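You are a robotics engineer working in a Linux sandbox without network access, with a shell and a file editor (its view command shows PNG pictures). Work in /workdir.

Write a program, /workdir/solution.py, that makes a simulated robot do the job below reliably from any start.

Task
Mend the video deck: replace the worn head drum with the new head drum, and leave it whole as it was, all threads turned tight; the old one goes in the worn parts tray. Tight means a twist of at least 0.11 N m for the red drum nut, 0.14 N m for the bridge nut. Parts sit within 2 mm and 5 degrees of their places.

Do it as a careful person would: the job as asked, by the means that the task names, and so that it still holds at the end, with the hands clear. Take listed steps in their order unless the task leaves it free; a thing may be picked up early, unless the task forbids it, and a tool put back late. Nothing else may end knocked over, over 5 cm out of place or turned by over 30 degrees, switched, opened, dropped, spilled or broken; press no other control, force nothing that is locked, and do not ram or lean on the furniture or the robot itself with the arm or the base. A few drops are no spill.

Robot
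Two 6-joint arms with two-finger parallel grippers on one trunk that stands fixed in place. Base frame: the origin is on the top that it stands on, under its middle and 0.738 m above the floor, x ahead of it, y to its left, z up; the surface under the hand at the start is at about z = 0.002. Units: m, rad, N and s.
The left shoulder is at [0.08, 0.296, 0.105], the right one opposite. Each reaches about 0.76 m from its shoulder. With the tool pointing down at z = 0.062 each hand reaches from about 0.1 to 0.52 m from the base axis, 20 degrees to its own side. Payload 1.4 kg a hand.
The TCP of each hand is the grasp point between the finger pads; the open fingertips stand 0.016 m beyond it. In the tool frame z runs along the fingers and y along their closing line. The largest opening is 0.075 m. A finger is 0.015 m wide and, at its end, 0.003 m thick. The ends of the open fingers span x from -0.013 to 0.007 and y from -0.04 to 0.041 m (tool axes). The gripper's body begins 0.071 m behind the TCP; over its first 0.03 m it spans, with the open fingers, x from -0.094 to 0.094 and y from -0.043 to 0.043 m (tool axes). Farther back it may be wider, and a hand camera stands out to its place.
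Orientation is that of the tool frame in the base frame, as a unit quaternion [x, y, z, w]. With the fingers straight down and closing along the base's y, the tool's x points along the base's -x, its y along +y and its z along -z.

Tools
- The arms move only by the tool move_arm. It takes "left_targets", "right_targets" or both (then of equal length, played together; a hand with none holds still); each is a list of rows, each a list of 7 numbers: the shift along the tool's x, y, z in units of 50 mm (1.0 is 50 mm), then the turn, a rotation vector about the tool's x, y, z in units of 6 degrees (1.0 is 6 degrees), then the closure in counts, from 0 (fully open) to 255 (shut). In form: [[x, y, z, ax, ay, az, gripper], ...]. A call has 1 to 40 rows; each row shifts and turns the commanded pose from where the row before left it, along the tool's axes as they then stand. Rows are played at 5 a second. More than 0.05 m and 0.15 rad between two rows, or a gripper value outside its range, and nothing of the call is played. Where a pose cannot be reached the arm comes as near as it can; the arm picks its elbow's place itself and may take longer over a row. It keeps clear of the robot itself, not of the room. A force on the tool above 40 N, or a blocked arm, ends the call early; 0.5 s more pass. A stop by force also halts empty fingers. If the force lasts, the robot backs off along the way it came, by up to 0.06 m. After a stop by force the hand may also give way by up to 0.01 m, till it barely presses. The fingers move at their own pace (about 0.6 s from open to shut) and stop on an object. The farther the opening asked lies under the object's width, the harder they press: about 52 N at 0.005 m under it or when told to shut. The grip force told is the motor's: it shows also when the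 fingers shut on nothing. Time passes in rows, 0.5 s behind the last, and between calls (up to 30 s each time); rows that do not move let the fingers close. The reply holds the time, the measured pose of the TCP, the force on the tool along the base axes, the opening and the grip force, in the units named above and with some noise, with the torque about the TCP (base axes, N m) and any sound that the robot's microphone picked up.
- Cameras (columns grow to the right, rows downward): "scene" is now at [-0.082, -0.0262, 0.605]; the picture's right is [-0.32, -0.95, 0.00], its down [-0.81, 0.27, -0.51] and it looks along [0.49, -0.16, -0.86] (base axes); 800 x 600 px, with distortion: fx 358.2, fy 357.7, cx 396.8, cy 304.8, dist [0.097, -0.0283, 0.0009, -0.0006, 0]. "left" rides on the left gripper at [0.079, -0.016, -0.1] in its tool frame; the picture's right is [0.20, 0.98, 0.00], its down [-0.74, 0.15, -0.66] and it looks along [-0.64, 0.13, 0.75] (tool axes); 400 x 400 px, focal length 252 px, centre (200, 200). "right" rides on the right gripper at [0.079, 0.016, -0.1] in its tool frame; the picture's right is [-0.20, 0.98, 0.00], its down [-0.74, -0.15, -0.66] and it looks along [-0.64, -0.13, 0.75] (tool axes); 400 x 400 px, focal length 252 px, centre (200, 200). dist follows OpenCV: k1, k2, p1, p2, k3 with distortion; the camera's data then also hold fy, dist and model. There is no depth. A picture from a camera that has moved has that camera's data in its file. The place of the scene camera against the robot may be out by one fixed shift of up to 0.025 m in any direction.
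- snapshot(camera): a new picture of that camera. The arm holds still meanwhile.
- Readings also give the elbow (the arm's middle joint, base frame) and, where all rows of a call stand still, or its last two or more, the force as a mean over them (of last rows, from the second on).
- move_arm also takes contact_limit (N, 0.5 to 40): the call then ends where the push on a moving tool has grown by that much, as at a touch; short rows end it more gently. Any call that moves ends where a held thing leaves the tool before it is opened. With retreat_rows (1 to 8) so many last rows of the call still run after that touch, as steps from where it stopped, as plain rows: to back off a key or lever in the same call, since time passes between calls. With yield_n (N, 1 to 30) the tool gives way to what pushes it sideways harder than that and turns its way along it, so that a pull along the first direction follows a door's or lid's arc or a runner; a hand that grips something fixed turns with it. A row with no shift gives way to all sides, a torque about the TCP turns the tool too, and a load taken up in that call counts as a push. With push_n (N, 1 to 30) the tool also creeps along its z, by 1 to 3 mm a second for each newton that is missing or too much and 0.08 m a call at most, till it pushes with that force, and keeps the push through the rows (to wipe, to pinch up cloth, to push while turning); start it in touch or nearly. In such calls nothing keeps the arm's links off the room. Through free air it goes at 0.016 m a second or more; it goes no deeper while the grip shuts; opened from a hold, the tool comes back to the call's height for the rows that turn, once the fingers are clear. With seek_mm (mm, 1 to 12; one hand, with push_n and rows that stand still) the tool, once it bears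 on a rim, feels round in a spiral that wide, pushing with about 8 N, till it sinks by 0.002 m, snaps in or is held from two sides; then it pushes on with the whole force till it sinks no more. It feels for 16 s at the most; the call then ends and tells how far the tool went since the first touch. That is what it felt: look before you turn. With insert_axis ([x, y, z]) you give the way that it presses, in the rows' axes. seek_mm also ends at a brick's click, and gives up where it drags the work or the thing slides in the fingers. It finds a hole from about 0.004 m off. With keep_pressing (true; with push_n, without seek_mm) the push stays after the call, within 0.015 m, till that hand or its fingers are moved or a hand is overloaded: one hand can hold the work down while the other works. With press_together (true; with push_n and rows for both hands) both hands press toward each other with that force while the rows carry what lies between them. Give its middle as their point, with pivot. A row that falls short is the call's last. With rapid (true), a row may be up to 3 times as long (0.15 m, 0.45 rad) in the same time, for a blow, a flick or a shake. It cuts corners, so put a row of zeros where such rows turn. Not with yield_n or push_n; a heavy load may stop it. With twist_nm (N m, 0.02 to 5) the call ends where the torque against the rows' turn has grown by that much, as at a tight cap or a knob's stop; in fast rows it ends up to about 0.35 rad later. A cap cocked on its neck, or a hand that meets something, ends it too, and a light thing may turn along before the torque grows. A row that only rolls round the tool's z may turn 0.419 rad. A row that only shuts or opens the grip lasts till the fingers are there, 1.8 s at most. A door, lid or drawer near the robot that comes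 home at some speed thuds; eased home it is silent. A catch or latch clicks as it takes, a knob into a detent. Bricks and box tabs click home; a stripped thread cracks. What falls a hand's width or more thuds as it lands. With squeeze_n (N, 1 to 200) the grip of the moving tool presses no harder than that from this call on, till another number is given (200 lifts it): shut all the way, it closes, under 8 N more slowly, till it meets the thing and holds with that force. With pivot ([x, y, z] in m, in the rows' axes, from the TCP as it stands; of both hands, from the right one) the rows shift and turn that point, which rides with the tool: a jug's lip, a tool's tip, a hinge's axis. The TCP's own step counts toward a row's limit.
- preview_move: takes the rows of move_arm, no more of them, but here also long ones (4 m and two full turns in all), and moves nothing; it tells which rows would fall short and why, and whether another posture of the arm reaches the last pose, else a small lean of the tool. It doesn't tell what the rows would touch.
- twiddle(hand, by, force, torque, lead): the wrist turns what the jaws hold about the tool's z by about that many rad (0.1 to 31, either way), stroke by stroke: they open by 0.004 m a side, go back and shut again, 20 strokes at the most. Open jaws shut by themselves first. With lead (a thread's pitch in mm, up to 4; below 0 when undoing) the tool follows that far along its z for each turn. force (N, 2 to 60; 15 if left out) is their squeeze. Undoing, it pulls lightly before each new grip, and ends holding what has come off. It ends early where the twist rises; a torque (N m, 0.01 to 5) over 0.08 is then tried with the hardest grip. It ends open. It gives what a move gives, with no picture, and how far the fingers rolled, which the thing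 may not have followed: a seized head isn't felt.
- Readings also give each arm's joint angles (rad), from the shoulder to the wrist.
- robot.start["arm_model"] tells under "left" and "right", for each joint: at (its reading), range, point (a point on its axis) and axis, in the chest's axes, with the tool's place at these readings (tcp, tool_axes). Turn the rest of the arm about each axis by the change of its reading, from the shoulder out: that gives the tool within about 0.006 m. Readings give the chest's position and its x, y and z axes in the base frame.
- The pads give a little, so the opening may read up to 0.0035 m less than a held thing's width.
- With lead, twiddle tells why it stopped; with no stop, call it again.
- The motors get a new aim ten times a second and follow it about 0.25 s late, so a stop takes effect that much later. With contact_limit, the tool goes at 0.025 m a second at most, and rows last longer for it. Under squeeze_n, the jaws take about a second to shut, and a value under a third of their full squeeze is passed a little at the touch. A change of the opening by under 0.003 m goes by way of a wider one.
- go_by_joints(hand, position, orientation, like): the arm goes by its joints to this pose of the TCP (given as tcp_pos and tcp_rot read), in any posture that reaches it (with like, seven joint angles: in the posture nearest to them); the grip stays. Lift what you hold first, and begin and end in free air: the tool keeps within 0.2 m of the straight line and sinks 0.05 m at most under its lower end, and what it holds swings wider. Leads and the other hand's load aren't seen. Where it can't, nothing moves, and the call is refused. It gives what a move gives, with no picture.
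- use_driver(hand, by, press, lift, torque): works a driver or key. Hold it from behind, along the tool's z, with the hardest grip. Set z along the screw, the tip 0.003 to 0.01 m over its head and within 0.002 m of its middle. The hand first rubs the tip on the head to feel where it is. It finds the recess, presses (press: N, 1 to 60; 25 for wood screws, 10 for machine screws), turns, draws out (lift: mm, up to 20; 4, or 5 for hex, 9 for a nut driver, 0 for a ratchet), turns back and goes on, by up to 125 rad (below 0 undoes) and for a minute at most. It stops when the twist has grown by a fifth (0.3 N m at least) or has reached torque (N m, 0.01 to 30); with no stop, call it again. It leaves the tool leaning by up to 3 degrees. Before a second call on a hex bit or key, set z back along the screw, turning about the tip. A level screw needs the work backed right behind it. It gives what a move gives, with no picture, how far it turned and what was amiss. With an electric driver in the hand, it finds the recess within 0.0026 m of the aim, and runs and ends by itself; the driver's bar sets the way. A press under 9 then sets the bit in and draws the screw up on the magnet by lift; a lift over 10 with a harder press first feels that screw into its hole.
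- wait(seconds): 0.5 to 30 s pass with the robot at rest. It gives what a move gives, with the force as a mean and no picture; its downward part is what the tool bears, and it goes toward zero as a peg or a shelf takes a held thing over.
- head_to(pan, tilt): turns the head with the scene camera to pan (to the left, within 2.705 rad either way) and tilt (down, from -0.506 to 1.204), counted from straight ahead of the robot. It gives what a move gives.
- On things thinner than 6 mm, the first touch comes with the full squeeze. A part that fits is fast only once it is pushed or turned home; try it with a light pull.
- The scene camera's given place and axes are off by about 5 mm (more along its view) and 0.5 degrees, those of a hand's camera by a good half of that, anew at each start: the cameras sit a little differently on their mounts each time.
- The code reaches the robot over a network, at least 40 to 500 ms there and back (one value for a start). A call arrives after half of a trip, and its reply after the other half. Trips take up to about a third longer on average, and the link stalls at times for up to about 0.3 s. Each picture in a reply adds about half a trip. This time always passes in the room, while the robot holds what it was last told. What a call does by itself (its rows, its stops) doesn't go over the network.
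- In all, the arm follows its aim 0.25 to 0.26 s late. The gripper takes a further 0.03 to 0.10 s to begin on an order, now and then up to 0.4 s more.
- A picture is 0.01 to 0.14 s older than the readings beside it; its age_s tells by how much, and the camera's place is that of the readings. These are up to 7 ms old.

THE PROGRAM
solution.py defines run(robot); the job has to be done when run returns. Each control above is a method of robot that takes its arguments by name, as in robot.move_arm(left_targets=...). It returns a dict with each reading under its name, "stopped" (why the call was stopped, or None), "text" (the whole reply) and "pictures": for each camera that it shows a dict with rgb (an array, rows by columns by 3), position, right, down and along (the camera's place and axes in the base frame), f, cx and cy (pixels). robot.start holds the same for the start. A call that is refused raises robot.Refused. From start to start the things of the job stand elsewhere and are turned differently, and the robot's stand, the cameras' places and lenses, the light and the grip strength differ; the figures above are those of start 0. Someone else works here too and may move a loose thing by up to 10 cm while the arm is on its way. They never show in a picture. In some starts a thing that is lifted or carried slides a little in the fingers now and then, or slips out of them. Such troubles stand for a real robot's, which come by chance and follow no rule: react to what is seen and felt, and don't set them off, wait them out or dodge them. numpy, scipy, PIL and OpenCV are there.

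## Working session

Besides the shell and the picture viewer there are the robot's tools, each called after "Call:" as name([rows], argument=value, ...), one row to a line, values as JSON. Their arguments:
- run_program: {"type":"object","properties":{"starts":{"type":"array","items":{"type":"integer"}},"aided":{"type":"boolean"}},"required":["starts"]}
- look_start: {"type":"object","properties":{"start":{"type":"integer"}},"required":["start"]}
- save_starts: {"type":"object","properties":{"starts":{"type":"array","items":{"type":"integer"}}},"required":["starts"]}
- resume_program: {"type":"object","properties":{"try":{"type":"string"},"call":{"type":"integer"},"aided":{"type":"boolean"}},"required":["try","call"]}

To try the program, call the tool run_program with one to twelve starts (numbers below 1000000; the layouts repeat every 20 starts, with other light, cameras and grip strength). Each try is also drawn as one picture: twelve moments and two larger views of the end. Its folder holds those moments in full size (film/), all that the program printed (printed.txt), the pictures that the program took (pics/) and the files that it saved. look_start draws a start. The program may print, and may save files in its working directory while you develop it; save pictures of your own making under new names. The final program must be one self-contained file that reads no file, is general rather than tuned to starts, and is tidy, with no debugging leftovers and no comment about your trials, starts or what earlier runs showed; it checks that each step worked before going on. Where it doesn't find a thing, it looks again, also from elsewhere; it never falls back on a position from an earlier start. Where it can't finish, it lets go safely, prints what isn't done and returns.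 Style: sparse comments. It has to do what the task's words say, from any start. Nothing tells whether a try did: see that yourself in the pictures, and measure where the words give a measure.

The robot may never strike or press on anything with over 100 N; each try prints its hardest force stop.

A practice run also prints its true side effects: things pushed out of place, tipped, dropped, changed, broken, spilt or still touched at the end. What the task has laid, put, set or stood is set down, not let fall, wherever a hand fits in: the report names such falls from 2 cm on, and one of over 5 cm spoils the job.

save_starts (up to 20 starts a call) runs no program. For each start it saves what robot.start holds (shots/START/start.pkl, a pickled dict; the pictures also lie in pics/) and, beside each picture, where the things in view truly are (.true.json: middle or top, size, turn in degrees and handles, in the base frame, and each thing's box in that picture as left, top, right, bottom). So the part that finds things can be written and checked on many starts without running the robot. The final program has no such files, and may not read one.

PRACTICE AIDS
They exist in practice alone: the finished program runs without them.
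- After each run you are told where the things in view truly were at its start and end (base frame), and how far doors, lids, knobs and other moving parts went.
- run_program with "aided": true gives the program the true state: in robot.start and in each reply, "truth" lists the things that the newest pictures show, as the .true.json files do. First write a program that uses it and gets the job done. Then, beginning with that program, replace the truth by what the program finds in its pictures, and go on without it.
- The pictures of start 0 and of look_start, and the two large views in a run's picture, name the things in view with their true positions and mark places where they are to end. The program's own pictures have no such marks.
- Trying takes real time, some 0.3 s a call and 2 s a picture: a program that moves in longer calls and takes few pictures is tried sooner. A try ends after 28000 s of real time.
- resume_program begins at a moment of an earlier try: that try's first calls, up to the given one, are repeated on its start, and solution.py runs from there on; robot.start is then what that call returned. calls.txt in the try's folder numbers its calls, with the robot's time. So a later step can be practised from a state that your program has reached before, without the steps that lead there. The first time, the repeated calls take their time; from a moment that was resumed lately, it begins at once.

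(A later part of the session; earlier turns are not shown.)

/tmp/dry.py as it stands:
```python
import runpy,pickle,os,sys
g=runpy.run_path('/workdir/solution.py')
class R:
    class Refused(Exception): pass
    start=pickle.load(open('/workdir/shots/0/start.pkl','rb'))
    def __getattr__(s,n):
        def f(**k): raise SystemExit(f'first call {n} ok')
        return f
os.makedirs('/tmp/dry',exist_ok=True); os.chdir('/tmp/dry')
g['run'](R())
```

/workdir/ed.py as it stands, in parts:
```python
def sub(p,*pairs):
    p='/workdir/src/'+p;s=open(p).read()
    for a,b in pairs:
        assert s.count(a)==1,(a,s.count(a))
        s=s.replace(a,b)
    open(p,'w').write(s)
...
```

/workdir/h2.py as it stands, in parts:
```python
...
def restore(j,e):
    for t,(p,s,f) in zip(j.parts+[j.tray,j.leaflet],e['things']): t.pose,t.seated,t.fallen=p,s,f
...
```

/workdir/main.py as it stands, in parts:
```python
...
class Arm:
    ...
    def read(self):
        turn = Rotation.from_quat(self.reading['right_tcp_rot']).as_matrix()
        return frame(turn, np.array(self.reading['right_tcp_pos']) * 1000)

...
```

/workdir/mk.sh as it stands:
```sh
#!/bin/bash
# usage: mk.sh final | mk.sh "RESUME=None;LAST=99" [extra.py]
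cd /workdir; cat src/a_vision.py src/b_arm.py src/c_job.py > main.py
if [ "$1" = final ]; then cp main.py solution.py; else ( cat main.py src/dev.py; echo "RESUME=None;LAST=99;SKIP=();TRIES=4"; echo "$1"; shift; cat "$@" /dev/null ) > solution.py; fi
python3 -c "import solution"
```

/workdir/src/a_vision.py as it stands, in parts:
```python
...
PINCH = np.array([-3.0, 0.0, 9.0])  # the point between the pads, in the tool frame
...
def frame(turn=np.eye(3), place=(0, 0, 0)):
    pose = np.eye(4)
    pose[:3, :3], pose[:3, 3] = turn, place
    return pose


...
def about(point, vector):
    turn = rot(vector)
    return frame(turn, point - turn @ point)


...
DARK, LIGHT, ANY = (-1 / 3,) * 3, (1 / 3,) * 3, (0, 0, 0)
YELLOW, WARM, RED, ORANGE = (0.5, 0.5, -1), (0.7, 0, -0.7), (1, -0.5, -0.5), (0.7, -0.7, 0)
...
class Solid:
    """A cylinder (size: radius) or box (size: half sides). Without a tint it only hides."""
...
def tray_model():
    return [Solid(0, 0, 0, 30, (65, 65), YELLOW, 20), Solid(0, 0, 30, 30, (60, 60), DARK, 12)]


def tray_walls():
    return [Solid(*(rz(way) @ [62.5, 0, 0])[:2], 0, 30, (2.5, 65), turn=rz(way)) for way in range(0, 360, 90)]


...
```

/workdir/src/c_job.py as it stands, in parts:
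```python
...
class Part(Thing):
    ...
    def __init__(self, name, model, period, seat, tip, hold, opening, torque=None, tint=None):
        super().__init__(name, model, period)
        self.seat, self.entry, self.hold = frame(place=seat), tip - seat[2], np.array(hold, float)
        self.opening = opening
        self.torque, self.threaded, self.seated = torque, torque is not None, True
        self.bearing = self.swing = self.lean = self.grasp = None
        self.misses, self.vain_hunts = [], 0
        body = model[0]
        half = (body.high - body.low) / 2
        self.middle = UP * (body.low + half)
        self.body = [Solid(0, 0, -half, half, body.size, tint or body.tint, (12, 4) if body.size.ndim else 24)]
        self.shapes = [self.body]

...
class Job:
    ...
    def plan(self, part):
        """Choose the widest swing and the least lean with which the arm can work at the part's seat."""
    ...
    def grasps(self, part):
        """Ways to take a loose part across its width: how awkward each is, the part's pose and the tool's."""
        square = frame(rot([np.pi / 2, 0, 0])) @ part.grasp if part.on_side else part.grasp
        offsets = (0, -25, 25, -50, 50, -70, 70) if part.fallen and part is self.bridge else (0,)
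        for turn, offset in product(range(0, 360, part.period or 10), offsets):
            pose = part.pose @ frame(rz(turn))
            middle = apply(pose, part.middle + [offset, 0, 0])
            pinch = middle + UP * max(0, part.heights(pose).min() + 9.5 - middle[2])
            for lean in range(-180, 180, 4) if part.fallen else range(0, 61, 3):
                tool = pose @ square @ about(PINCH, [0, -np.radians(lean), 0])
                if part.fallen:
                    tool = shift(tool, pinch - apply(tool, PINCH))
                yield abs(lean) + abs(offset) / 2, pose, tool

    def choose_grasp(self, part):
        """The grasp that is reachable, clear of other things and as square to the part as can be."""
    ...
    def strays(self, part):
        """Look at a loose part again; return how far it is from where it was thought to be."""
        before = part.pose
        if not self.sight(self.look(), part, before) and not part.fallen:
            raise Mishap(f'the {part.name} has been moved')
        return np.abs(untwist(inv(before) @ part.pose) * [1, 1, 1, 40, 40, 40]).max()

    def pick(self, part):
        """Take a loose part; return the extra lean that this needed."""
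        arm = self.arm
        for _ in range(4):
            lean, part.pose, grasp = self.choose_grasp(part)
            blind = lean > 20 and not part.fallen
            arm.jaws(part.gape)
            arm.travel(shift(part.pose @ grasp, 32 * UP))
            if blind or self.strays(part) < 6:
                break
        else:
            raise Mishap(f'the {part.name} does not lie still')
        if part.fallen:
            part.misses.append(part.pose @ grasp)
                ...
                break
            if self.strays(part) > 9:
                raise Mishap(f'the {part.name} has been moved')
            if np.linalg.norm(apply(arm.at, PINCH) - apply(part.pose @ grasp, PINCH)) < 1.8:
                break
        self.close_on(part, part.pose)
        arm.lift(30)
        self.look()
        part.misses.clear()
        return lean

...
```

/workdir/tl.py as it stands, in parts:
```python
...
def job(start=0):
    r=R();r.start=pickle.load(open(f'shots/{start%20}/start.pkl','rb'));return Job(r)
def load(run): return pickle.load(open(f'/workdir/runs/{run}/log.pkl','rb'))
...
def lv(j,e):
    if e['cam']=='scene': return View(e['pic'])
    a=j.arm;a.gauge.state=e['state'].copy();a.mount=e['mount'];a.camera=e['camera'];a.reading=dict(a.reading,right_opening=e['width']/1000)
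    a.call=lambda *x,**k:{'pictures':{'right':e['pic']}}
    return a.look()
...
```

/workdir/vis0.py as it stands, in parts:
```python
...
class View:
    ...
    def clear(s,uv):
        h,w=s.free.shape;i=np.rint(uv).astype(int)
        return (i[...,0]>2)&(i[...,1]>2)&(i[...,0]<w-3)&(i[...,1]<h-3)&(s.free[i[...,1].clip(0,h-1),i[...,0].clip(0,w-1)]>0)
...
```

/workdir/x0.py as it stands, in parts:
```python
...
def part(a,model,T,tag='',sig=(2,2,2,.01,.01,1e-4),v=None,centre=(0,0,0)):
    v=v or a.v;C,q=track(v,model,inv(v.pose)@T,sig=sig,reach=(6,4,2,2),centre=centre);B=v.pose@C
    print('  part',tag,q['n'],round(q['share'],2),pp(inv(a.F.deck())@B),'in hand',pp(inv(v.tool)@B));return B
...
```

```bash
cd /workdir; python3 - <<'E'
from ed import *
sub('a_vision.py',
 ("[Solid(0, 0, 0, 30, (65, 65), YELLOW, 20), Solid(0, 0, 30, 30, (60, 60), DARK, 12)]","[Solid(0, 0, 0, 32, (65, 65), YELLOW, 20), Solid(0, 0, 32, 32, (61, 61), DARK, 12)]"),
 ("[62.5, 0, 0])[:2], 0, 30, (2.5, 65)","[63, 0, 0])[:2], 0, 32, (2, 65)"))
sub('c_job.py',
 ("self.misses, self.vain_hunts = [], 0", "self.misses, self.vain_picks, self.vain_hunts = [], 0, 0"),
 ("""        \"\"\"Take a loose part; return the extra lean that this needed.\"\"\"
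        arm = self.arm
""", """        \"\"\"Take a loose part; return how far from square the grasp is.

        Where looks from close by are too flat or have not helped, the look from above has to do.
        \"\"\"
        arm = self.arm
        part.vain_picks += 1
"""),
 ("blind = lean > 20 and not part.fallen", "blind = (lean > 20 or part.vain_picks > 3) and not part.fallen"),
 ("        part.misses.clear()\n", "        part.misses, part.vain_picks = [], 0\n"),
 ("if part.fallen and part is self.bridge else (0,)", "if part is self.bridge else (0,)"),
 ("                tool = pose @ square @ about(PINCH, [0, -np.radians(lean), 0])\n", "                tool = pose @ frame(place=[offset, 0, 0]) @ square @ about(PINCH, [0, -np.radians(lean), 0])\n"))
E
./mk.sh final; awk 'length>120{print FILENAME": "FNR}' src/[abc]_*.py; export OMP_NUM_THREADS=1; cat > k11.py <<'E'
from h2 import *
# replay grasp choices and sights of logged picks with the present code
import collections
c=collections.Counter()
for d in sorted(glob.glob('runs/0[23][17]_*')):
    run=d[5:];s=int(run.split('start')[1])
    if run[:3] not in('027','031'): continue
    j=job(s);L=load(run)
    for k,(e,n) in enumerate(zip(L,L[1:])):
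        if e['cam']!='right' or 'strays' not in e['where']: continue
        for i,t in enumerate(j.parts):
            a,b=e['things'][i],n['things'][i]
            if a[0] is not None and np.abs(a[0]-b[0]).max()>1e-6 and not a[2] and not a[1]:
                v=lv(j,e);restore(j,e);j.carried=None
                for p in j.parts: j.plan(p)
                if t is j.bridge:
                    g=j.choose_grasp(t)[0];c['bridge awkward',g]+=1
                j.look=lambda:v
                try: r=j.strays(t);c[t.name[-6:],'<6' if r<6 else '<9' if r<9 else 'far']+=1
                except Mishap: c[t.name[-6:],'lost']+=1;r=-1
                if not 0<=r<9: print(run,k,t.name,round(r,1),(t.pose-a[0])[:3,3])
print(sorted(c.items()))
E
time python3 k11.py
```

```text
031_start113 69 drum nut 73.9 [-62.79 -41.18   0.13]
031_start115 115 second bridge nut 73.8 [55.15 60.49 -1.32]
031_start117 60 rotor 65.5 [-32.48  62.53   1.81]
031_start117 61 rotor 9.3 [-0.03  2.65 -2.2 ]
031_start117 102 second bridge nut 67.9 [55.6  50.25  0.32]
031_start118 62 rotor 57.1 [-65.55  43.21   0.58]
031_start118 123 first bridge nut 50.6 [-64.12  24.75   6.43]
[(('bridge', '<6'), 55), (('bridge awkward', 0.0), 55), (('d drum', '<6'), 50), (('ge nut', '<6'), 98), (('ge nut', 'far'), 3), (('rotor', '<6'), 47), (('rotor', 'far'), 3), (('um nut', '<6'), 50), (('um nut', 'far'), 1)]
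real	1m17.241s
user	1m20.870s
sys	0m2.218s
```

```bash
cd /workdir; cp -r src src_032; ./mk.sh final; cmp solution.py main.py && python3 /tmp/dry.py | tail -1; grep -c "pickle\|open(" solution.py
```

```text
0
first call move_arm ok
```

Call:
run_program(starts=[1012,1013,1014,1015,1016,1017,1018,1019,1020,1021,1022,1023])

```text
start 1012: the program ran to its end; ended at 1328 s after 615 calls; force stops 0; side effects: none; picture: runs/032_start1012/film.png
truly, at the start (base frame, m): video deck middle [0.357, -0.228, 0.056], turned -44.0 degrees; new head drum middle [0.559, -0.393, 0.023], turned 141.0 degrees; drum rotor middle [0.375, -0.21, 0.071], turned -44.0 degrees; earth bridge middle [0.375, -0.21, 0.097], turned -44.0 degrees; red drum nut middle [0.375, -0.21, 0.083], turned -44.0 degrees; bridge nut middle [0.329, -0.166, 0.11], turned -44.0 degrees; bridge nut middle [0.421, -0.255, 0.11], turned -44.0 degrees; worn head drum middle [0.375, -0.21, 0.055], turned -44.0 degrees; worn parts tray top [0.181, -0.027, 0.006], turned -28.0 degrees; drum pad middle [0.529, -0.364, 0.007], turned -75.0 degrees; video deck leaflet middle [0.496, -0.009, 0.135], turned -34.0 degrees; worn parts tray middle [0.181, -0.027, 0.017], turned -28.0 degrees
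truly, at the end (base frame, m): video deck middle [0.357, -0.228, 0.056], turned -44.0 degrees; new head drum middle [0.375, -0.21, 0.055], turned 106.0 degrees; drum rotor middle [0.374, -0.21, 0.071], turned -15.0 degrees; earth bridge middle [0.375, -0.21, 0.097], turned -45.0 degrees; bridge nut middle [0.329, -0.165, 0.11], turned 76.0 degrees; bridge nut middle [0.421, -0.255, 0.11], turned -16.0 degrees; worn head drum middle [0.178, -0.028, 0.017], turned 63.0 degrees; worn parts tray top [0.181, -0.027, 0.006], turned -28.0 degrees; worn parts tray middle [0.181, -0.027, 0.017], turned -28.0 degrees; video deck leaflet middle [0.496, -0.009, 0.135], turned -34.0 degrees
The drum nut resists with 0.30 N m.
The second bridge nut resists with 0.24 N m.
The first bridge nut resists with 0.17 N m.
The new head drum is in, the deck is whole and the worn drum is in the tray.

start 1013: the program ran to its end; ended at 1367 s after 633 calls; force stops 0; side effects: none; picture: runs/032_start1013/film.png
truly, at the start (base frame, m): video deck middle [0.347, -0.277, 0.056], turned -34.0 degrees; new head drum middle [0.485, -0.472, 0.013], turned -137.0 degrees; drum rotor middle [0.361, -0.256, 0.071], turned -34.0 degrees; earth bridge middle [0.361, -0.256, 0.097], turned -34.0 degrees; bridge nut middle [0.308, -0.22, 0.11], turned -34.0 degrees; bridge nut middle [0.414, -0.293, 0.11], turned -35.0 degrees; worn head drum middle [0.361, -0.256, 0.055], turned -34.0 degrees; worn parts tray top [0.135, -0.125, 0.006], turned -57.0 degrees; drum pad middle [0.516, -0.378, 0.007], turned -45.0 degrees; video deck leaflet middle [0.514, -0.044, 0.135], turned -38.0 degrees; worn parts tray middle [0.135, -0.125, 0.017], turned -57.0 degrees
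truly, at the end (base frame, m): video deck middle [0.346, -0.277, 0.056], turned -34.0 degrees; new head drum middle [0.36, -0.256, 0.055], turned -151.0 degrees; drum rotor middle [0.36, -0.256, 0.071], turned -66.0 degrees; earth bridge middle [0.359, -0.256, 0.097], turned -34.0 degrees; bridge nut middle [0.307, -0.22, 0.11], turned -70.0 degrees; bridge nut middle [0.413, -0.292, 0.11], turned -40.0 degrees; worn head drum middle [0.15, -0.114, 0.017], turned 33.0 degrees; worn parts tray top [0.135, -0.125, 0.006], turned -57.0 degrees; video deck leaflet middle [0.514, -0.044, 0.135], turned -38.0 degrees; worn parts tray middle [0.135, -0.125, 0.017], turned -57.0 degrees
Mishap: the arm stopped: stopped in row 2 (right hand): the held thing left the tool; the commanded pose is now the measured one.
The drum nut resists with 0.32 N m.
The second bridge nut resists with 0.20 N m.
The first bridge nut resists with 0.27 N m.
The new head drum is in, the deck is whole and the worn drum is in the tray.

start 1014: the program ran to its end; ended at 1157 s after 588 calls; force stops 0; side effects: none; picture: runs/032_start1014/film.png
truly, at the start (base frame, m): video deck middle [0.43, -0.251, 0.056], turned -32.0 degrees; new head drum middle [0.403, -0.519, 0.011], turned -167.0 degrees; drum rotor middle [0.444, -0.23, 0.071], turned -32.0 degrees; earth bridge middle [0.444, -0.23, 0.097], turned -32.0 degrees; bridge nut middle [0.39, -0.196, 0.11], turned -32.0 degrees; bridge nut middle [0.498, -0.265, 0.11], turned -32.0 degrees; worn head drum middle [0.444, -0.23, 0.055], turned -32.0 degrees; worn parts tray top [0.233, -0.124, 0.006], turned -48.0 degrees; drum pad middle [0.552, -0.413, 0.007], turned -45.0 degrees; worn parts tray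 middle [0.233, -0.124, 0.017], turned -48.0 degrees; video deck leaflet middle [0.558, -0.031, 0.135], turned -44.0 degrees
truly, at the end (base frame, m): video deck middle [0.431, -0.251, 0.056], turned -32.0 degrees; new head drum middle [0.444, -0.23, 0.055], turned -169.0 degrees; drum rotor middle [0.445, -0.23, 0.071], turned 39.0 degrees; earth bridge middle [0.444, -0.231, 0.097], turned -32.0 degrees; bridge nut middle [0.39, -0.196, 0.11], turned 111.0 degrees; bridge nut middle [0.498, -0.264, 0.11], turned 108.0 degrees; worn head drum middle [0.233, -0.124, 0.017], turned 42.0 degrees; worn parts tray top [0.233, -0.124, 0.006], turned -48.0 degrees; video deck leaflet middle [0.558, -0.031, 0.135], turned -44.0 degrees; worn parts tray middle [0.233, -0.124, 0.017], turned -48.0 degrees
The drum nut resists with 0.23 N m.
The second bridge nut resists with 0.24 N m.
The first bridge nut resists with 0.19 N m.
The new head drum is in, the deck is whole and the worn drum is in the tray.

start 1015: the program ran to its end; ended at 1252 s after 663 calls; force stops 0; side effects: none; picture: runs/032_start1015/film.png
truly, at the start (base frame, m): video deck middle [0.415, -0.253, 0.056], turned -33.0 degrees; new head drum middle [0.643, -0.369, 0.013], turned -141.0 degrees; drum rotor middle [0.429, -0.232, 0.071], turned -33.0 degrees; earth bridge middle [0.429, -0.232, 0.097], turned -33.0 degrees; red drum nut middle [0.428, -0.232, 0.083], turned -33.0 degrees; bridge nut middle [0.375, -0.198, 0.11], turned -33.0 degrees; bridge nut middle [0.482, -0.267, 0.11], turned -33.0 degrees; worn head drum middle [0.429, -0.232, 0.055], turned -33.0 degrees; worn parts tray top [0.185, -0.122, 0.006], turned -51.0 degrees; drum pad middle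 [0.552, -0.413, 0.007], turned -45.0 degrees; video deck leaflet middle [0.61, -0.104, 0.135], turned -41.0 degrees; worn parts tray middle [0.185, -0.122, 0.017], turned -51.0 degrees
truly, at the end (base frame, m): video deck middle [0.415, -0.253, 0.056], turned -33.0 degrees; new head drum middle [0.428, -0.232, 0.055], turned -153.0 degrees; drum rotor middle [0.429, -0.232, 0.071], turned 33.0 degrees; earth bridge middle [0.429, -0.233, 0.097], turned -33.0 degrees; bridge nut middle [0.375, -0.197, 0.11], turned 74.0 degrees; bridge nut middle [0.482, -0.268, 0.11], turned 114.0 degrees; worn head drum middle [0.184, -0.123, 0.017], turned 40.0 degrees; worn parts tray top [0.185, -0.122, 0.006], turned -51.0 degrees; worn parts tray middle [0.185, -0.122, 0.017], turned -51.0 degrees
The drum nut resists with 0.21 N m.
The second bridge nut resists with 0.21 N m.
The first bridge nut resists with 0.25 N m.
The new head drum is in, the deck is whole and the worn drum is in the tray.

start 1016: the program ran to its end; ended at 1450 s after 639 calls; force stops 0; side effects: none; picture: runs/032_start1016/film.png
truly, at the start (base frame, m): video deck middle [0.367, -0.21, 0.056], turned -44.0 degrees; new head drum middle [0.361, -0.459, 0.012], turned -65.0 degrees; drum rotor middle [0.385, -0.192, 0.071], turned -44.0 degrees; earth bridge middle [0.385, -0.192, 0.097], turned -44.0 degrees; red drum nut middle [0.385, -0.192, 0.083], turned -44.0 degrees; bridge nut middle [0.339, -0.147, 0.11], turned -44.0 degrees; bridge nut middle [0.431, -0.236, 0.11], turned -44.0 degrees; worn head drum middle [0.385, -0.192, 0.055], turned -44.0 degrees; worn parts tray top [0.164, -0.067, 0.006], turned -63.0 degrees; drum pad middle [0.516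, -0.378, 0.007], turned -45.0 degrees; video deck leaflet middle [0.618, -0.132, 0.135], turned -48.0 degrees; worn parts tray middle [0.164, -0.067, 0.017], turned -63.0 degrees
truly, at the end (base frame, m): video deck middle [0.368, -0.21, 0.056], turned -44.0 degrees; new head drum middle [0.385, -0.192, 0.055], turned -79.0 degrees; drum rotor middle [0.385, -0.192, 0.071], turned -4.0 degrees; earth bridge middle [0.385, -0.191, 0.097], turned -44.0 degrees; bridge nut middle [0.339, -0.148, 0.11], turned 84.0 degrees; bridge nut middle [0.431, -0.236, 0.11], turned 12.0 degrees; worn head drum middle [0.163, -0.067, 0.017], turned 27.0 degrees; worn parts tray top [0.164, -0.067, 0.006], turned -63.0 degrees; worn parts tray middle [0.164, -0.067, 0.017], turned -63.0 degrees
Mishap: the arm stopped: stopped in row 12 (right hand): the held thing left the tool; the commanded pose is now the measured one.
The drum nut resists with 0.15 N m.
The second bridge nut resists with 0.20 N m.
The first bridge nut resists with 0.18 N m.
The new head drum is in, the deck is whole and the worn drum is in the tray.

start 1017: the program ran to its end; ended at 1251 s after 597 calls; force stops 0; side effects: none; picture: runs/032_start1017/film.png
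truly, at the start (base frame, m): video deck middle [0.403, -0.225, 0.056], turned -46.0 degrees; new head drum middle [0.521, -0.461, 0.023], turned -146.0 degrees; drum rotor middle [0.421, -0.208, 0.071], turned -46.0 degrees; earth bridge middle [0.421, -0.208, 0.097], turned -46.0 degrees; red drum nut middle [0.421, -0.208, 0.083], turned -46.0 degrees; bridge nut middle [0.376, -0.161, 0.11], turned -46.0 degrees; bridge nut middle [0.465, -0.254, 0.11], turned -46.0 degrees; worn head drum middle [0.421, -0.208, 0.055], turned -46.0 degrees; worn parts tray top [0.281, -0.019, 0.006], turned -47.0 degrees; drum pad middle [0.513, -0.425, 0.007], turned -56.0 degrees; worn parts tray middle [0.281, -0.019, 0.017], turned -47.0 degrees; video deck leaflet middle [0.53, 0.018, 0.135], turned -42.0 degrees
truly, at the end (base frame, m): video deck middle [0.403, -0.224, 0.056], turned -46.0 degrees; new head drum middle [0.42, -0.207, 0.055], turned -93.0 degrees; drum rotor middle [0.42, -0.207, 0.071], turned -7.0 degrees; earth bridge middle [0.42, -0.207, 0.097], turned -46.0 degrees; bridge nut middle [0.376, -0.161, 0.11], turned 33.0 degrees; bridge nut middle [0.465, -0.253, 0.11], turned 2.0 degrees; worn head drum middle [0.28, -0.017, 0.017], turned 44.0 degrees; worn parts tray top [0.281, -0.019, 0.006], turned -47.0 degrees; worn parts tray middle [0.281, -0.019, 0.017], turned -47.0 degrees; video deck leaflet middle [0.53, 0.018, 0.135], turned -42.0 degrees
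The drum nut resists with 0.19 N m.
The second bridge nut resists with 0.18 N m.
The first bridge nut resists with 0.34 N m.
The new head drum is in, the deck is whole and the worn drum is in the tray.

start 1018: the program ran to its end; ended at 1328 s after 613 calls; force stops 0; side effects: none; picture: runs/032_start1018/film.png
truly, at the start (base frame, m): video deck middle [0.386, -0.216, 0.056], turned -45.0 degrees; new head drum middle [0.55, -0.308, 0.023], turned 77.0 degrees; drum rotor middle [0.404, -0.199, 0.071], turned -45.0 degrees; earth bridge middle [0.404, -0.199, 0.097], turned -45.0 degrees; red drum nut middle [0.404, -0.199, 0.083], turned -45.0 degrees; bridge nut middle [0.359, -0.153, 0.11], turned -45.0 degrees; bridge nut middle [0.449, -0.244, 0.11], turned -45.0 degrees; worn head drum middle [0.404, -0.199, 0.055], turned -45.0 degrees; worn parts tray top [0.198, -0.052, 0.006], turned -39.0 degrees; drum pad middle [0.568, -0.286, 0.007], turned -45.0 degrees; worn parts tray middle [0.198, -0.052, 0.017], turned -39.0 degrees; video deck leaflet middle [0.542, 0.012, 0.135], turned -50.0 degrees
truly, at the end (base frame, m): video deck middle [0.386, -0.218, 0.056], turned -45.0 degrees; new head drum middle [0.405, -0.2, 0.055], turned 132.0 degrees; drum rotor middle [0.404, -0.2, 0.071], turned -96.0 degrees; earth bridge middle [0.404, -0.2, 0.097], turned -46.0 degrees; bridge nut middle [0.359, -0.154, 0.11], turned -17.0 degrees; bridge nut middle [0.449, -0.246, 0.11], turned -27.0 degrees; worn head drum middle [0.198, -0.052, 0.017], turned 51.0 degrees; worn parts tray top [0.198, -0.052, 0.006], turned -39.0 degrees; worn parts tray middle [0.198, -0.052, 0.017], turned -39.0 degrees; video deck leaflet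 middle [0.542, 0.012, 0.135], turned -50.0 degrees
The drum nut resists with 0.16 N m.
The second bridge nut resists with 0.19 N m.
The first bridge nut resists with 0.17 N m.
The new head drum is in, the deck is whole and the worn drum is in the tray.

start 1019: the program ran to its end; ended at 1370 s after 622 calls; force stops 0; side effects: none; picture: runs/032_start1019/film.png
truly, at the start (base frame, m): video deck middle [0.435, -0.231, 0.056], turned -52.0 degrees; new head drum middle [0.505, -0.517, 0.013], turned 129.0 degrees; drum rotor middle [0.454, -0.216, 0.071], turned -52.0 degrees; earth bridge middle [0.454, -0.216, 0.097], turned -52.0 degrees; red drum nut middle [0.454, -0.216, 0.083], turned -52.0 degrees; bridge nut middle [0.415, -0.165, 0.11], turned -52.0 degrees; bridge nut middle [0.493, -0.267, 0.11], turned -52.0 degrees; worn head drum middle [0.454, -0.216, 0.055], turned -52.0 degrees; worn parts tray top [0.263, -0.074, 0.006], turned -63.0 degrees; drum pad middle [0.587, -0.378, 0.007], turned -45.0 degrees; worn parts tray middle [0.263, -0.074, 0.017], turned -63.0 degrees; video deck leaflet middle [0.603, -0.039, 0.135], turned -39.0 degrees
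truly, at the end (base frame, m): video deck middle [0.435, -0.231, 0.056], turned -52.0 degrees; new head drum middle [0.455, -0.215, 0.055], turned 35.0 degrees; drum rotor middle [0.455, -0.215, 0.071], turned -93.0 degrees; earth bridge middle [0.455, -0.215, 0.097], turned -52.0 degrees; bridge nut middle [0.416, -0.165, 0.11], turned 64.0 degrees; bridge nut middle [0.494, -0.266, 0.11], turned -11.0 degrees; worn head drum middle [0.263, -0.072, 0.017], turned 27.0 degrees; worn parts tray top [0.263, -0.074, 0.006], turned -63.0 degrees; worn parts tray middle [0.263, -0.074, 0.017], turned -63.0 degrees; video deck leaflet middle [0.603, -0.039, 0.135], turned -39.0 degrees
Mishap: the arm stopped: stopped in row 8 (right hand): the held thing left the tool; the commanded pose is now the measured one.
The drum nut resists with 0.17 N m.
Mishap: the second bridge nut has been moved.
The second bridge nut resists with 0.22 N m.
The first bridge nut resists with 0.19 N m.
The new head drum is in, the deck is whole and the worn drum is in the tray.

start 1020: the program ran to its end; ended at 1413 s after 631 calls; force stops 0; side effects: none; picture: runs/032_start1020/film.png
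truly, at the start (base frame, m): video deck middle [0.354, -0.177, 0.056], turned -50.0 degrees; new head drum middle [0.522, -0.371, 0.023], turned -13.0 degrees; drum rotor middle [0.373, -0.161, 0.071], turned -50.0 degrees; earth bridge middle [0.373, -0.161, 0.097], turned -50.0 degrees; bridge nut middle [0.332, -0.112, 0.11], turned -50.0 degrees; bridge nut middle [0.414, -0.21, 0.11], turned -50.0 degrees; worn head drum middle [0.373, -0.161, 0.055], turned -50.0 degrees; worn parts tray top [0.128, -0.083, 0.006], turned -28.0 degrees; drum pad middle [0.495, -0.363, 0.007], turned -27.0 degrees; video deck leaflet middle [0.607, -0.055, 0.135], turned -43.0 degrees; worn parts tray middle [0.128, -0.083, 0.017], turned -28.0 degrees
truly, at the end (base frame, m): video deck middle [0.353, -0.177, 0.056], turned -50.0 degrees; new head drum middle [0.371, -0.16, 0.055], turned -14.0 degrees; drum rotor middle [0.372, -0.161, 0.071], turned 30.0 degrees; earth bridge middle [0.372, -0.161, 0.097], turned -49.0 degrees; bridge nut middle [0.33, -0.112, 0.11], turned 66.0 degrees; bridge nut middle [0.413, -0.209, 0.11], turned -22.0 degrees; worn head drum middle [0.127, -0.082, 0.017], turned 62.0 degrees; worn parts tray top [0.128, -0.083, 0.006], turned -28.0 degrees; worn parts tray middle [0.128, -0.083, 0.017], turned -28.0 degrees; video deck leaflet middle [0.607, -0.055, 0.135], turned -43.0 degrees
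The drum nut resists with 0.20 N m.
The second bridge nut resists with 0.28 N m.
The first bridge nut resists with 0.17 N m.
The new head drum is in, the deck is whole and the worn drum is in the tray.

start 1021: the program ran to its end; ended at 1162 s after 591 calls; force stops 0; side effects: none; picture: runs/032_start1021/film.png
truly, at the start (base frame, m): video deck middle [0.407, -0.25, 0.056], turned -60.0 degrees; new head drum middle [0.542, -0.39, 0.022], turned -114.0 degrees; drum rotor middle [0.429, -0.237, 0.071], turned -60.0 degrees; earth bridge middle [0.429, -0.237, 0.097], turned -60.0 degrees; red drum nut middle [0.429, -0.237, 0.083], turned -60.0 degrees; bridge nut middle [0.397, -0.182, 0.11], turned -60.0 degrees; bridge nut middle [0.461, -0.293, 0.11], turned -60.0 degrees; worn head drum middle [0.429, -0.237, 0.055], turned -60.0 degrees; worn parts tray top [0.266, -0.004, 0.006], turned -64.0 degrees; drum pad middle [0.588, -0.391, 0.007], turned -74.0 degrees; worn parts tray middle [0.266, -0.004, 0.017], turned -64.0 degrees; video deck leaflet middle [0.557, 0.052, 0.135], turned -49.0 degrees
truly, at the end (base frame, m): video deck middle [0.408, -0.25, 0.056], turned -60.0 degrees; new head drum middle [0.43, -0.237, 0.055], turned 174.0 degrees; drum rotor middle [0.43, -0.238, 0.071], turned -99.0 degrees; earth bridge middle [0.43, -0.237, 0.097], turned -60.0 degrees; bridge nut middle [0.398, -0.182, 0.11], turned 34.0 degrees; bridge nut middle [0.462, -0.293, 0.11], turned -21.0 degrees; worn head drum middle [0.265, -0.003, 0.017], turned 27.0 degrees; worn parts tray top [0.266, -0.004, 0.006], turned -64.0 degrees; worn parts tray middle [0.266, -0.004, 0.017], turned -64.0 degrees; video deck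 leaflet middle [0.557, 0.052, 0.135], turned -49.0 degrees
The drum nut resists with 0.26 N m.
The second bridge nut resists with 0.18 N m.
The first bridge nut resists with 0.20 N m.
The new head drum is in, the deck is whole and the worn drum is in the tray.

start 1022: the program ran to its end; ended at 1284 s after 598 calls; force stops 0; side effects: none; picture: runs/032_start1022/film.png
truly, at the start (base frame, m): video deck middle [0.396, -0.248, 0.056], turned -58.0 degrees; new head drum middle [0.337, -0.454, 0.011], turned 13.0 degrees; drum rotor middle [0.417, -0.235, 0.071], turned -58.0 degrees; earth bridge middle [0.417, -0.235, 0.097], turned -58.0 degrees; red drum nut middle [0.417, -0.235, 0.083], turned -58.0 degrees; bridge nut middle [0.383, -0.18, 0.11], turned -58.0 degrees; bridge nut middle [0.451, -0.289, 0.11], turned -58.0 degrees; worn head drum middle [0.417, -0.235, 0.055], turned -58.0 degrees; worn parts tray top [0.26, -0.028, 0.006], turned -60.0 degrees; drum pad middle [0.552, -0.413, 0.007], turned -45.0 degrees; video deck leaflet middle [0.642, -0.137, 0.135], turned -40.0 degrees; worn parts tray middle [0.26, -0.028, 0.017], turned -60.0 degrees
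truly, at the end (base frame, m): video deck middle [0.395, -0.248, 0.056], turned -58.0 degrees; new head drum middle [0.415, -0.234, 0.055], turned -16.0 degrees; drum rotor middle [0.415, -0.235, 0.071], turned -57.0 degrees; earth bridge middle [0.415, -0.235, 0.097], turned -58.0 degrees; bridge nut middle [0.382, -0.18, 0.11], turned -67.0 degrees; bridge nut middle [0.45, -0.289, 0.11], turned 4.0 degrees; worn head drum middle [0.259, -0.027, 0.017], turned 31.0 degrees; worn parts tray top [0.26, -0.028, 0.006], turned -60.0 degrees; worn parts tray middle [0.26, -0.028, 0.017], turned -60.0 degrees
The drum nut resists with 0.18 N m.
The second bridge nut resists with 0.21 N m.
The first bridge nut resists with 0.26 N m.
The new head drum is in, the deck is whole and the worn drum is in the tray.

start 1023: the program ran to its end; ended at 1332 s after 640 calls; force stops 0; side effects: none; picture: runs/032_start1023/film.png
truly, at the start (base frame, m): video deck middle [0.413, -0.254, 0.056], turned -34.0 degrees; new head drum middle [0.704, -0.327, 0.019], turned 38.0 degrees; drum rotor middle [0.427, -0.233, 0.071], turned -34.0 degrees; earth bridge middle [0.427, -0.233, 0.097], turned -34.0 degrees; red drum nut middle [0.427, -0.233, 0.083], turned -34.0 degrees; bridge nut middle [0.374, -0.198, 0.11], turned -34.0 degrees; bridge nut middle [0.48, -0.269, 0.11], turned -34.0 degrees; worn head drum middle [0.427, -0.233, 0.055], turned -34.0 degrees; worn parts tray top [0.227, -0.09, 0.006], turned -70.0 degrees; drum pad middle [0.641, -0.32, 0.007], turned -17.0 degrees; worn parts tray middle [0.227, -0.09, 0.017], turned -70.0 degrees; video deck leaflet middle [0.617, -0.013, 0.135], turned -49.0 degrees
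truly, at the end (base frame, m): video deck middle [0.413, -0.254, 0.056], turned -34.0 degrees; new head drum middle [0.427, -0.233, 0.055], turned 43.0 degrees; drum rotor middle [0.427, -0.233, 0.071], turned -74.0 degrees; earth bridge middle [0.427, -0.233, 0.097], turned -33.0 degrees; bridge nut middle [0.374, -0.198, 0.11], turned 0.0 degrees; bridge nut middle [0.48, -0.269, 0.11], turned 96.0 degrees; worn head drum middle [0.227, -0.089, 0.017], turned 19.0 degrees; worn parts tray top [0.227, -0.09, 0.006], turned -70.0 degrees; worn parts tray middle [0.227, -0.09, 0.017], turned -70.0 degrees; video deck leaflet middle [0.617, -0.013, 0.135], turned -49.0 degrees
The drum nut resists with 0.38 N m.
The second bridge nut resists with 0.17 N m.
The first bridge nut resists with 0.21 N m.
The new head drum is in, the deck is whole and the worn drum is in the tray.
```

```bash
cd /workdir && cmp solution.py main.py && echo same; python3 -c "import ast;ast.parse(open('solution.py').read());print('parses')"; wc -l solution.py; grep -nE "open\(|pickle|np\.load|imread|imwrite|truth|savez|json" solution.py; echo ---; ls runs | tail -14; ls runs/032_start1019; for d in runs/032_start10*; do echo "== $d"; tail -n 3 $d/printed.txt; done
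```

```text
same
parses
1711 solution.py
---
031_start118
031_start119
032_start1012
032_start1013
032_start1014
032_start1015
032_start1016
032_start1017
032_start1018
032_start1019
032_start1020
032_start1021
032_start1022
032_start1023
calls.txt
film
film.png
pics
printed.txt
solution.py
== runs/032_start1012
The second bridge nut resists with 0.24 N m.
The first bridge nut resists with 0.17 N m.
The new head drum is in, the deck is whole and the worn drum is in the tray.
== runs/032_start1013
The second bridge nut resists with 0.20 N m.
The first bridge nut resists with 0.27 N m.
The new head drum is in, the deck is whole and the worn drum is in the tray.
== runs/032_start1014
The second bridge nut resists with 0.24 N m.
The first bridge nut resists with 0.19 N m.
The new head drum is in, the deck is whole and the worn drum is in the tray.
== runs/032_start1015
The second bridge nut resists with 0.21 N m.
The first bridge nut resists with 0.25 N m.
The new head drum is in, the deck is whole and the worn drum is in the tray.
== runs/032_start1016
The second bridge nut resists with 0.20 N m.
The first bridge nut resists with 0.18 N m.
The new head drum is in, the deck is whole and the worn drum is in the tray.
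== runs/032_start1017
The second bridge nut resists with 0.18 N m.
The first bridge nut resists with 0.34 N m.
The new head drum is in, the deck is whole and the worn drum is in the tray.
== runs/032_start1018
The second bridge nut resists with 0.19 N m.
The first bridge nut resists with 0.17 N m.
The new head drum is in, the deck is whole and the worn drum is in the tray.
== runs/032_start1019
The second bridge nut resists with 0.22 N m.
The first bridge nut resists with 0.19 N m.
The new head drum is in, the deck is whole and the worn drum is in the tray.
== runs/032_start1020
The second bridge nut resists with 0.28 N m.
The first bridge nut resists with 0.17 N m.
The new head drum is in, the deck is whole and the worn drum is in the tray.
== runs/032_start1021
The second bridge nut resists with 0.18 N m.
The first bridge nut resists with 0.20 N m.
The new head drum is in, the deck is whole and the worn drum is in the tray.
== runs/032_start1022
The second bridge nut resists with 0.21 N m.
The first bridge nut resists with 0.26 N m.
The new head drum is in, the deck is whole and the worn drum is in the tray.
== runs/032_start1023
The second bridge nut resists with 0.17 N m.
The first bridge nut resists with 0.21 N m.
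The new head drum is in, the deck is whole and the worn drum is in the tray.
```

```bash
cd /workdir && grep -nE "#" solution.py | head -60; echo; grep -niE "trial|earlier run|start [0-9]|debug|todo" solution.py; echo; for s in 1013 1016 1019; do echo "== $s"; cat runs/032_start$s/printed.txt; done
```

```text
18:PINCH = np.array([-3.0, 0.0, 9.0])  # the point between the pads, in the tool frame
29:# ---------------------------------------------------------------- geometry
122:# ---------------------------------------------------------------- edge models
124:# A tint weighs the step in red, green and blue from outside an edge to inside it.
330:# ---------------------------------------------------------------- pictures
518:# ---------------------------------------------------------------- the arm
687:                step = np.r_[step[:3].round(1), step[3:].round(4)]  # as the robot rounds them
819:# ---------------------------------------------------------------- the job
954:    # ------------------------------------------------------------ the deck
1058:    # ------------------------------------------------------------ loose things
1324:    # ------------------------------------------------------------ taking and laying down
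1424:    # ------------------------------------------------------------ work at the deck
1583:    # ------------------------------------------------------------ the steps
1663:    # ------------------------------------------------------------ when things go wrong


== 1013
Mishap: the arm stopped: stopped in row 2 (right hand): the held thing left the tool; the commanded pose is now the measured one.
The drum nut resists with 0.32 N m.
The second bridge nut resists with 0.20 N m.
The first bridge nut resists with 0.27 N m.
The new head drum is in, the deck is whole and the worn drum is in the tray.
== 1016
Mishap: the arm stopped: stopped in row 12 (right hand): the held thing left the tool; the commanded pose is now the measured one.
The drum nut resists with 0.15 N m.
The second bridge nut resists with 0.20 N m.
The first bridge nut resists with 0.18 N m.
The new head drum is in, the deck is whole and the worn drum is in the tray.
== 1019
Mishap: the arm stopped: stopped in row 8 (right hand): the held thing left the tool; the commanded pose is now the measured one.
The drum nut resists with 0.17 N m.
Mishap: the second bridge nut has been moved.
The second bridge nut resists with 0.22 N m.
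The first bridge nut resists with 0.19 N m.
The new head drum is in, the deck is whole and the worn drum is in the tray.
```

```bash
cd /workdir && for d in runs/032_start10*; do cmp solution.py $d/solution.py && echo "$d identical"; done
```

```text
runs/032_start1012 identical
runs/032_start1013 identical
runs/032_start1014 identical
runs/032_start1015 identical
runs/032_start1016 identical
runs/032_start1017 identical
runs/032_start1018 identical
runs/032_start1019 identical
runs/032_start1020 identical
runs/032_start1021 identical
runs/032_start1022 identical
runs/032_start1023 identical
```

View /workdir/runs/032_start1019/film.png

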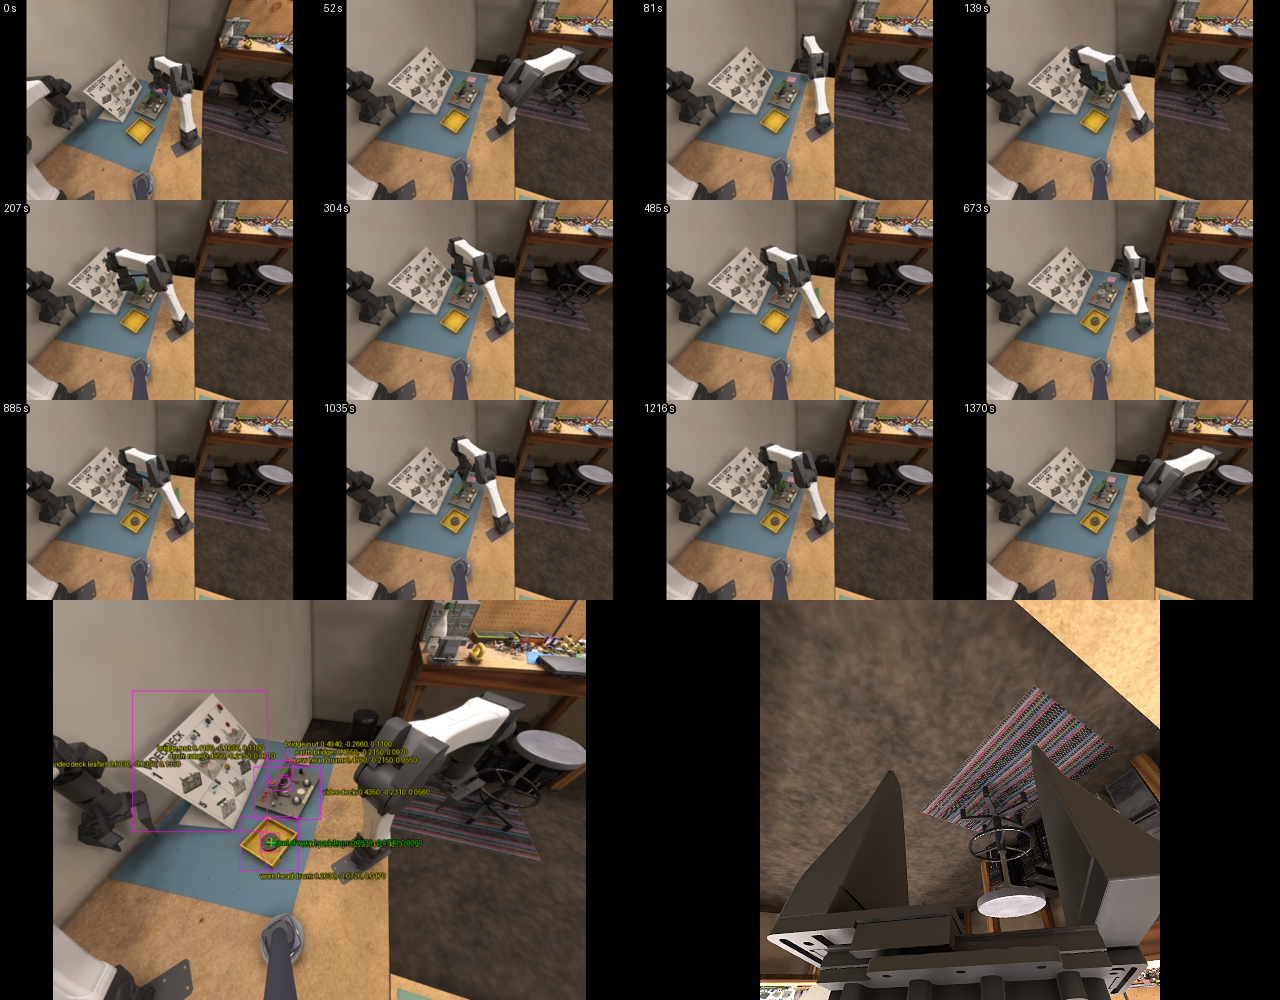

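View /workdir/runs/032_start1013/film.png

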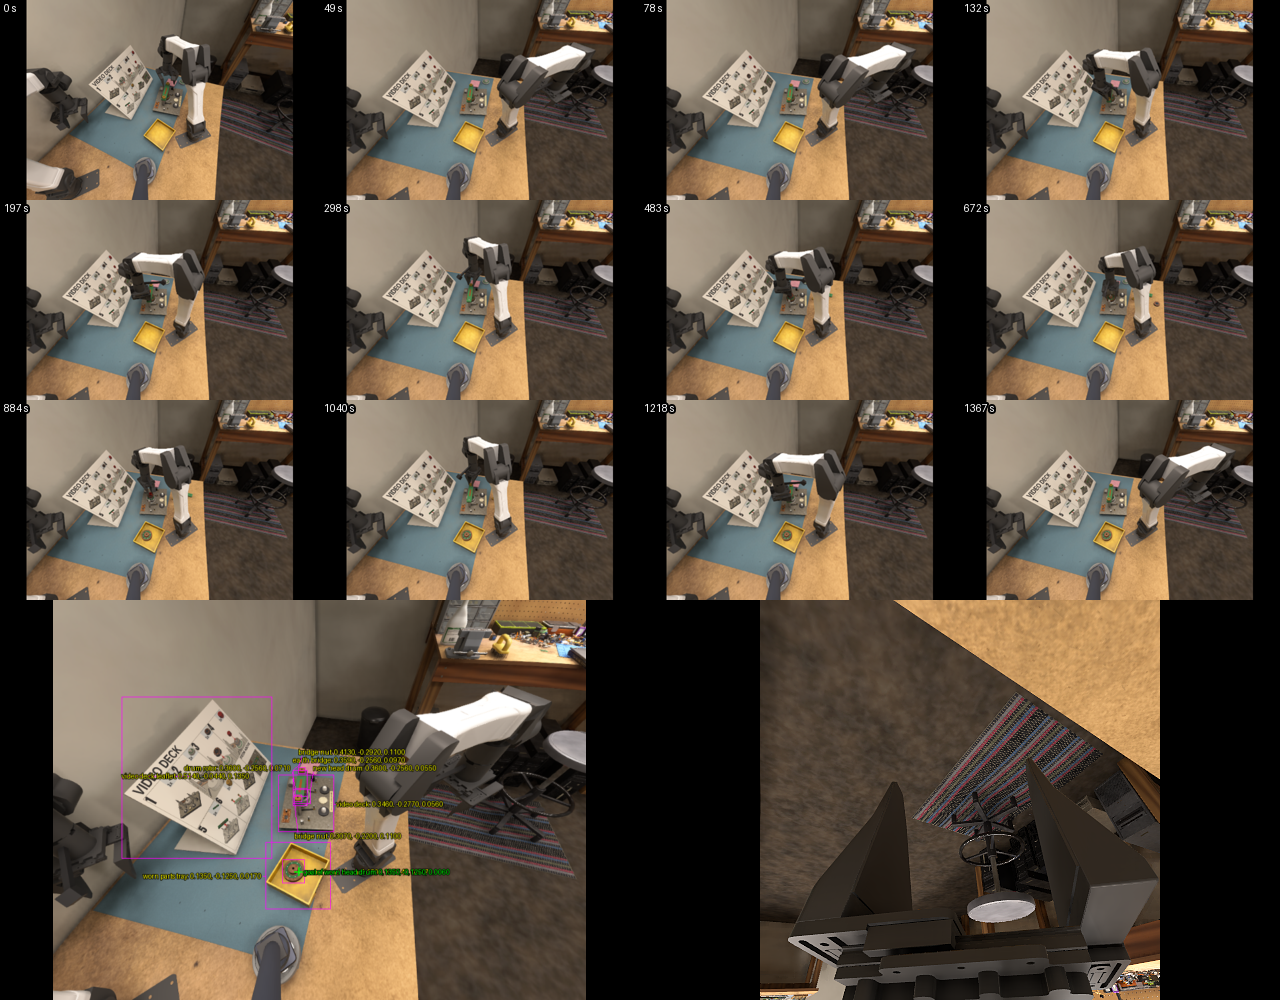

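View /workdir/runs/032_start1016/film.png

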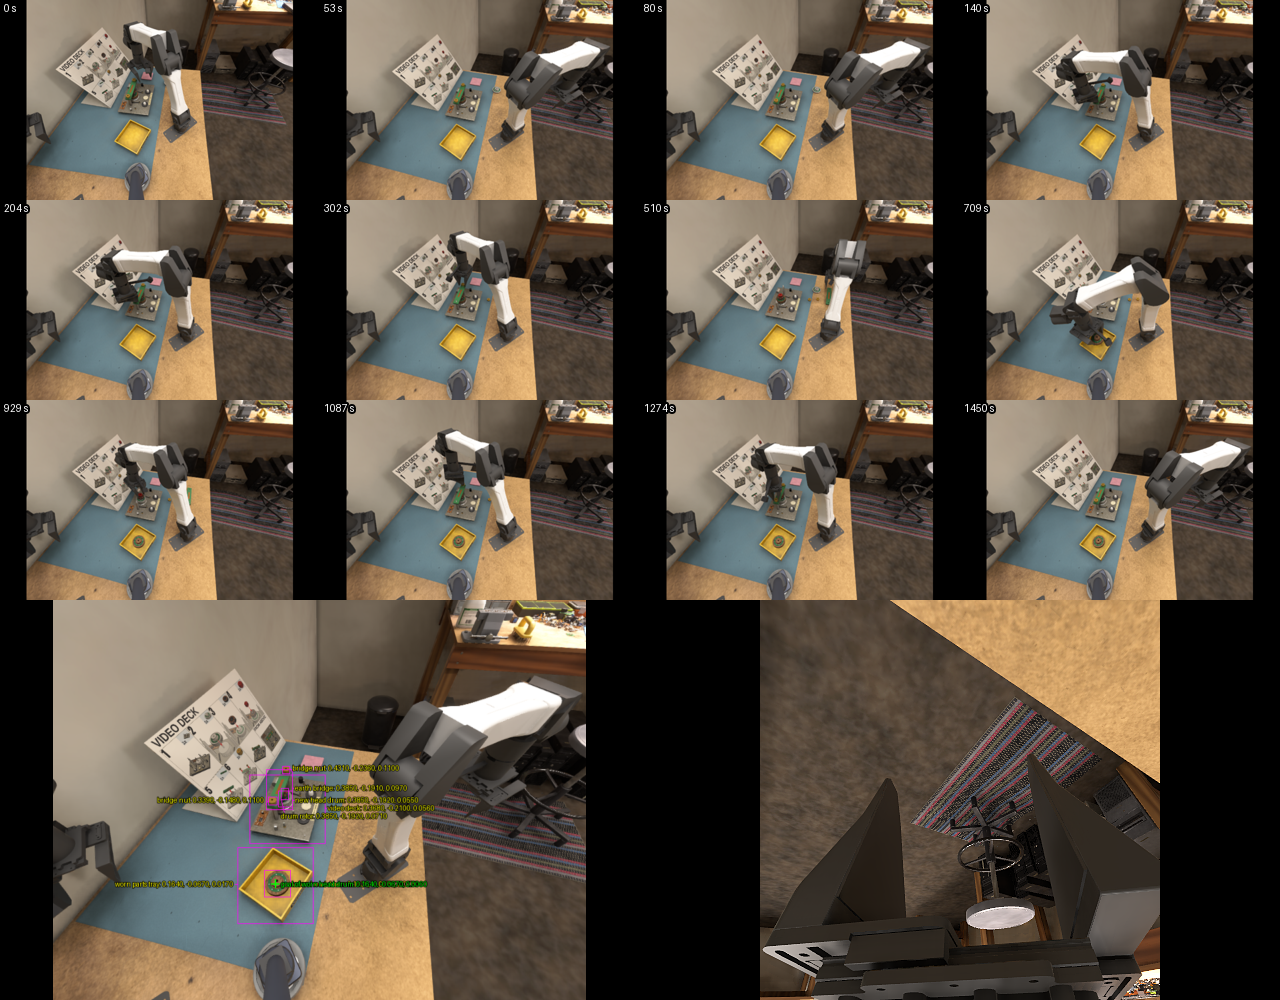

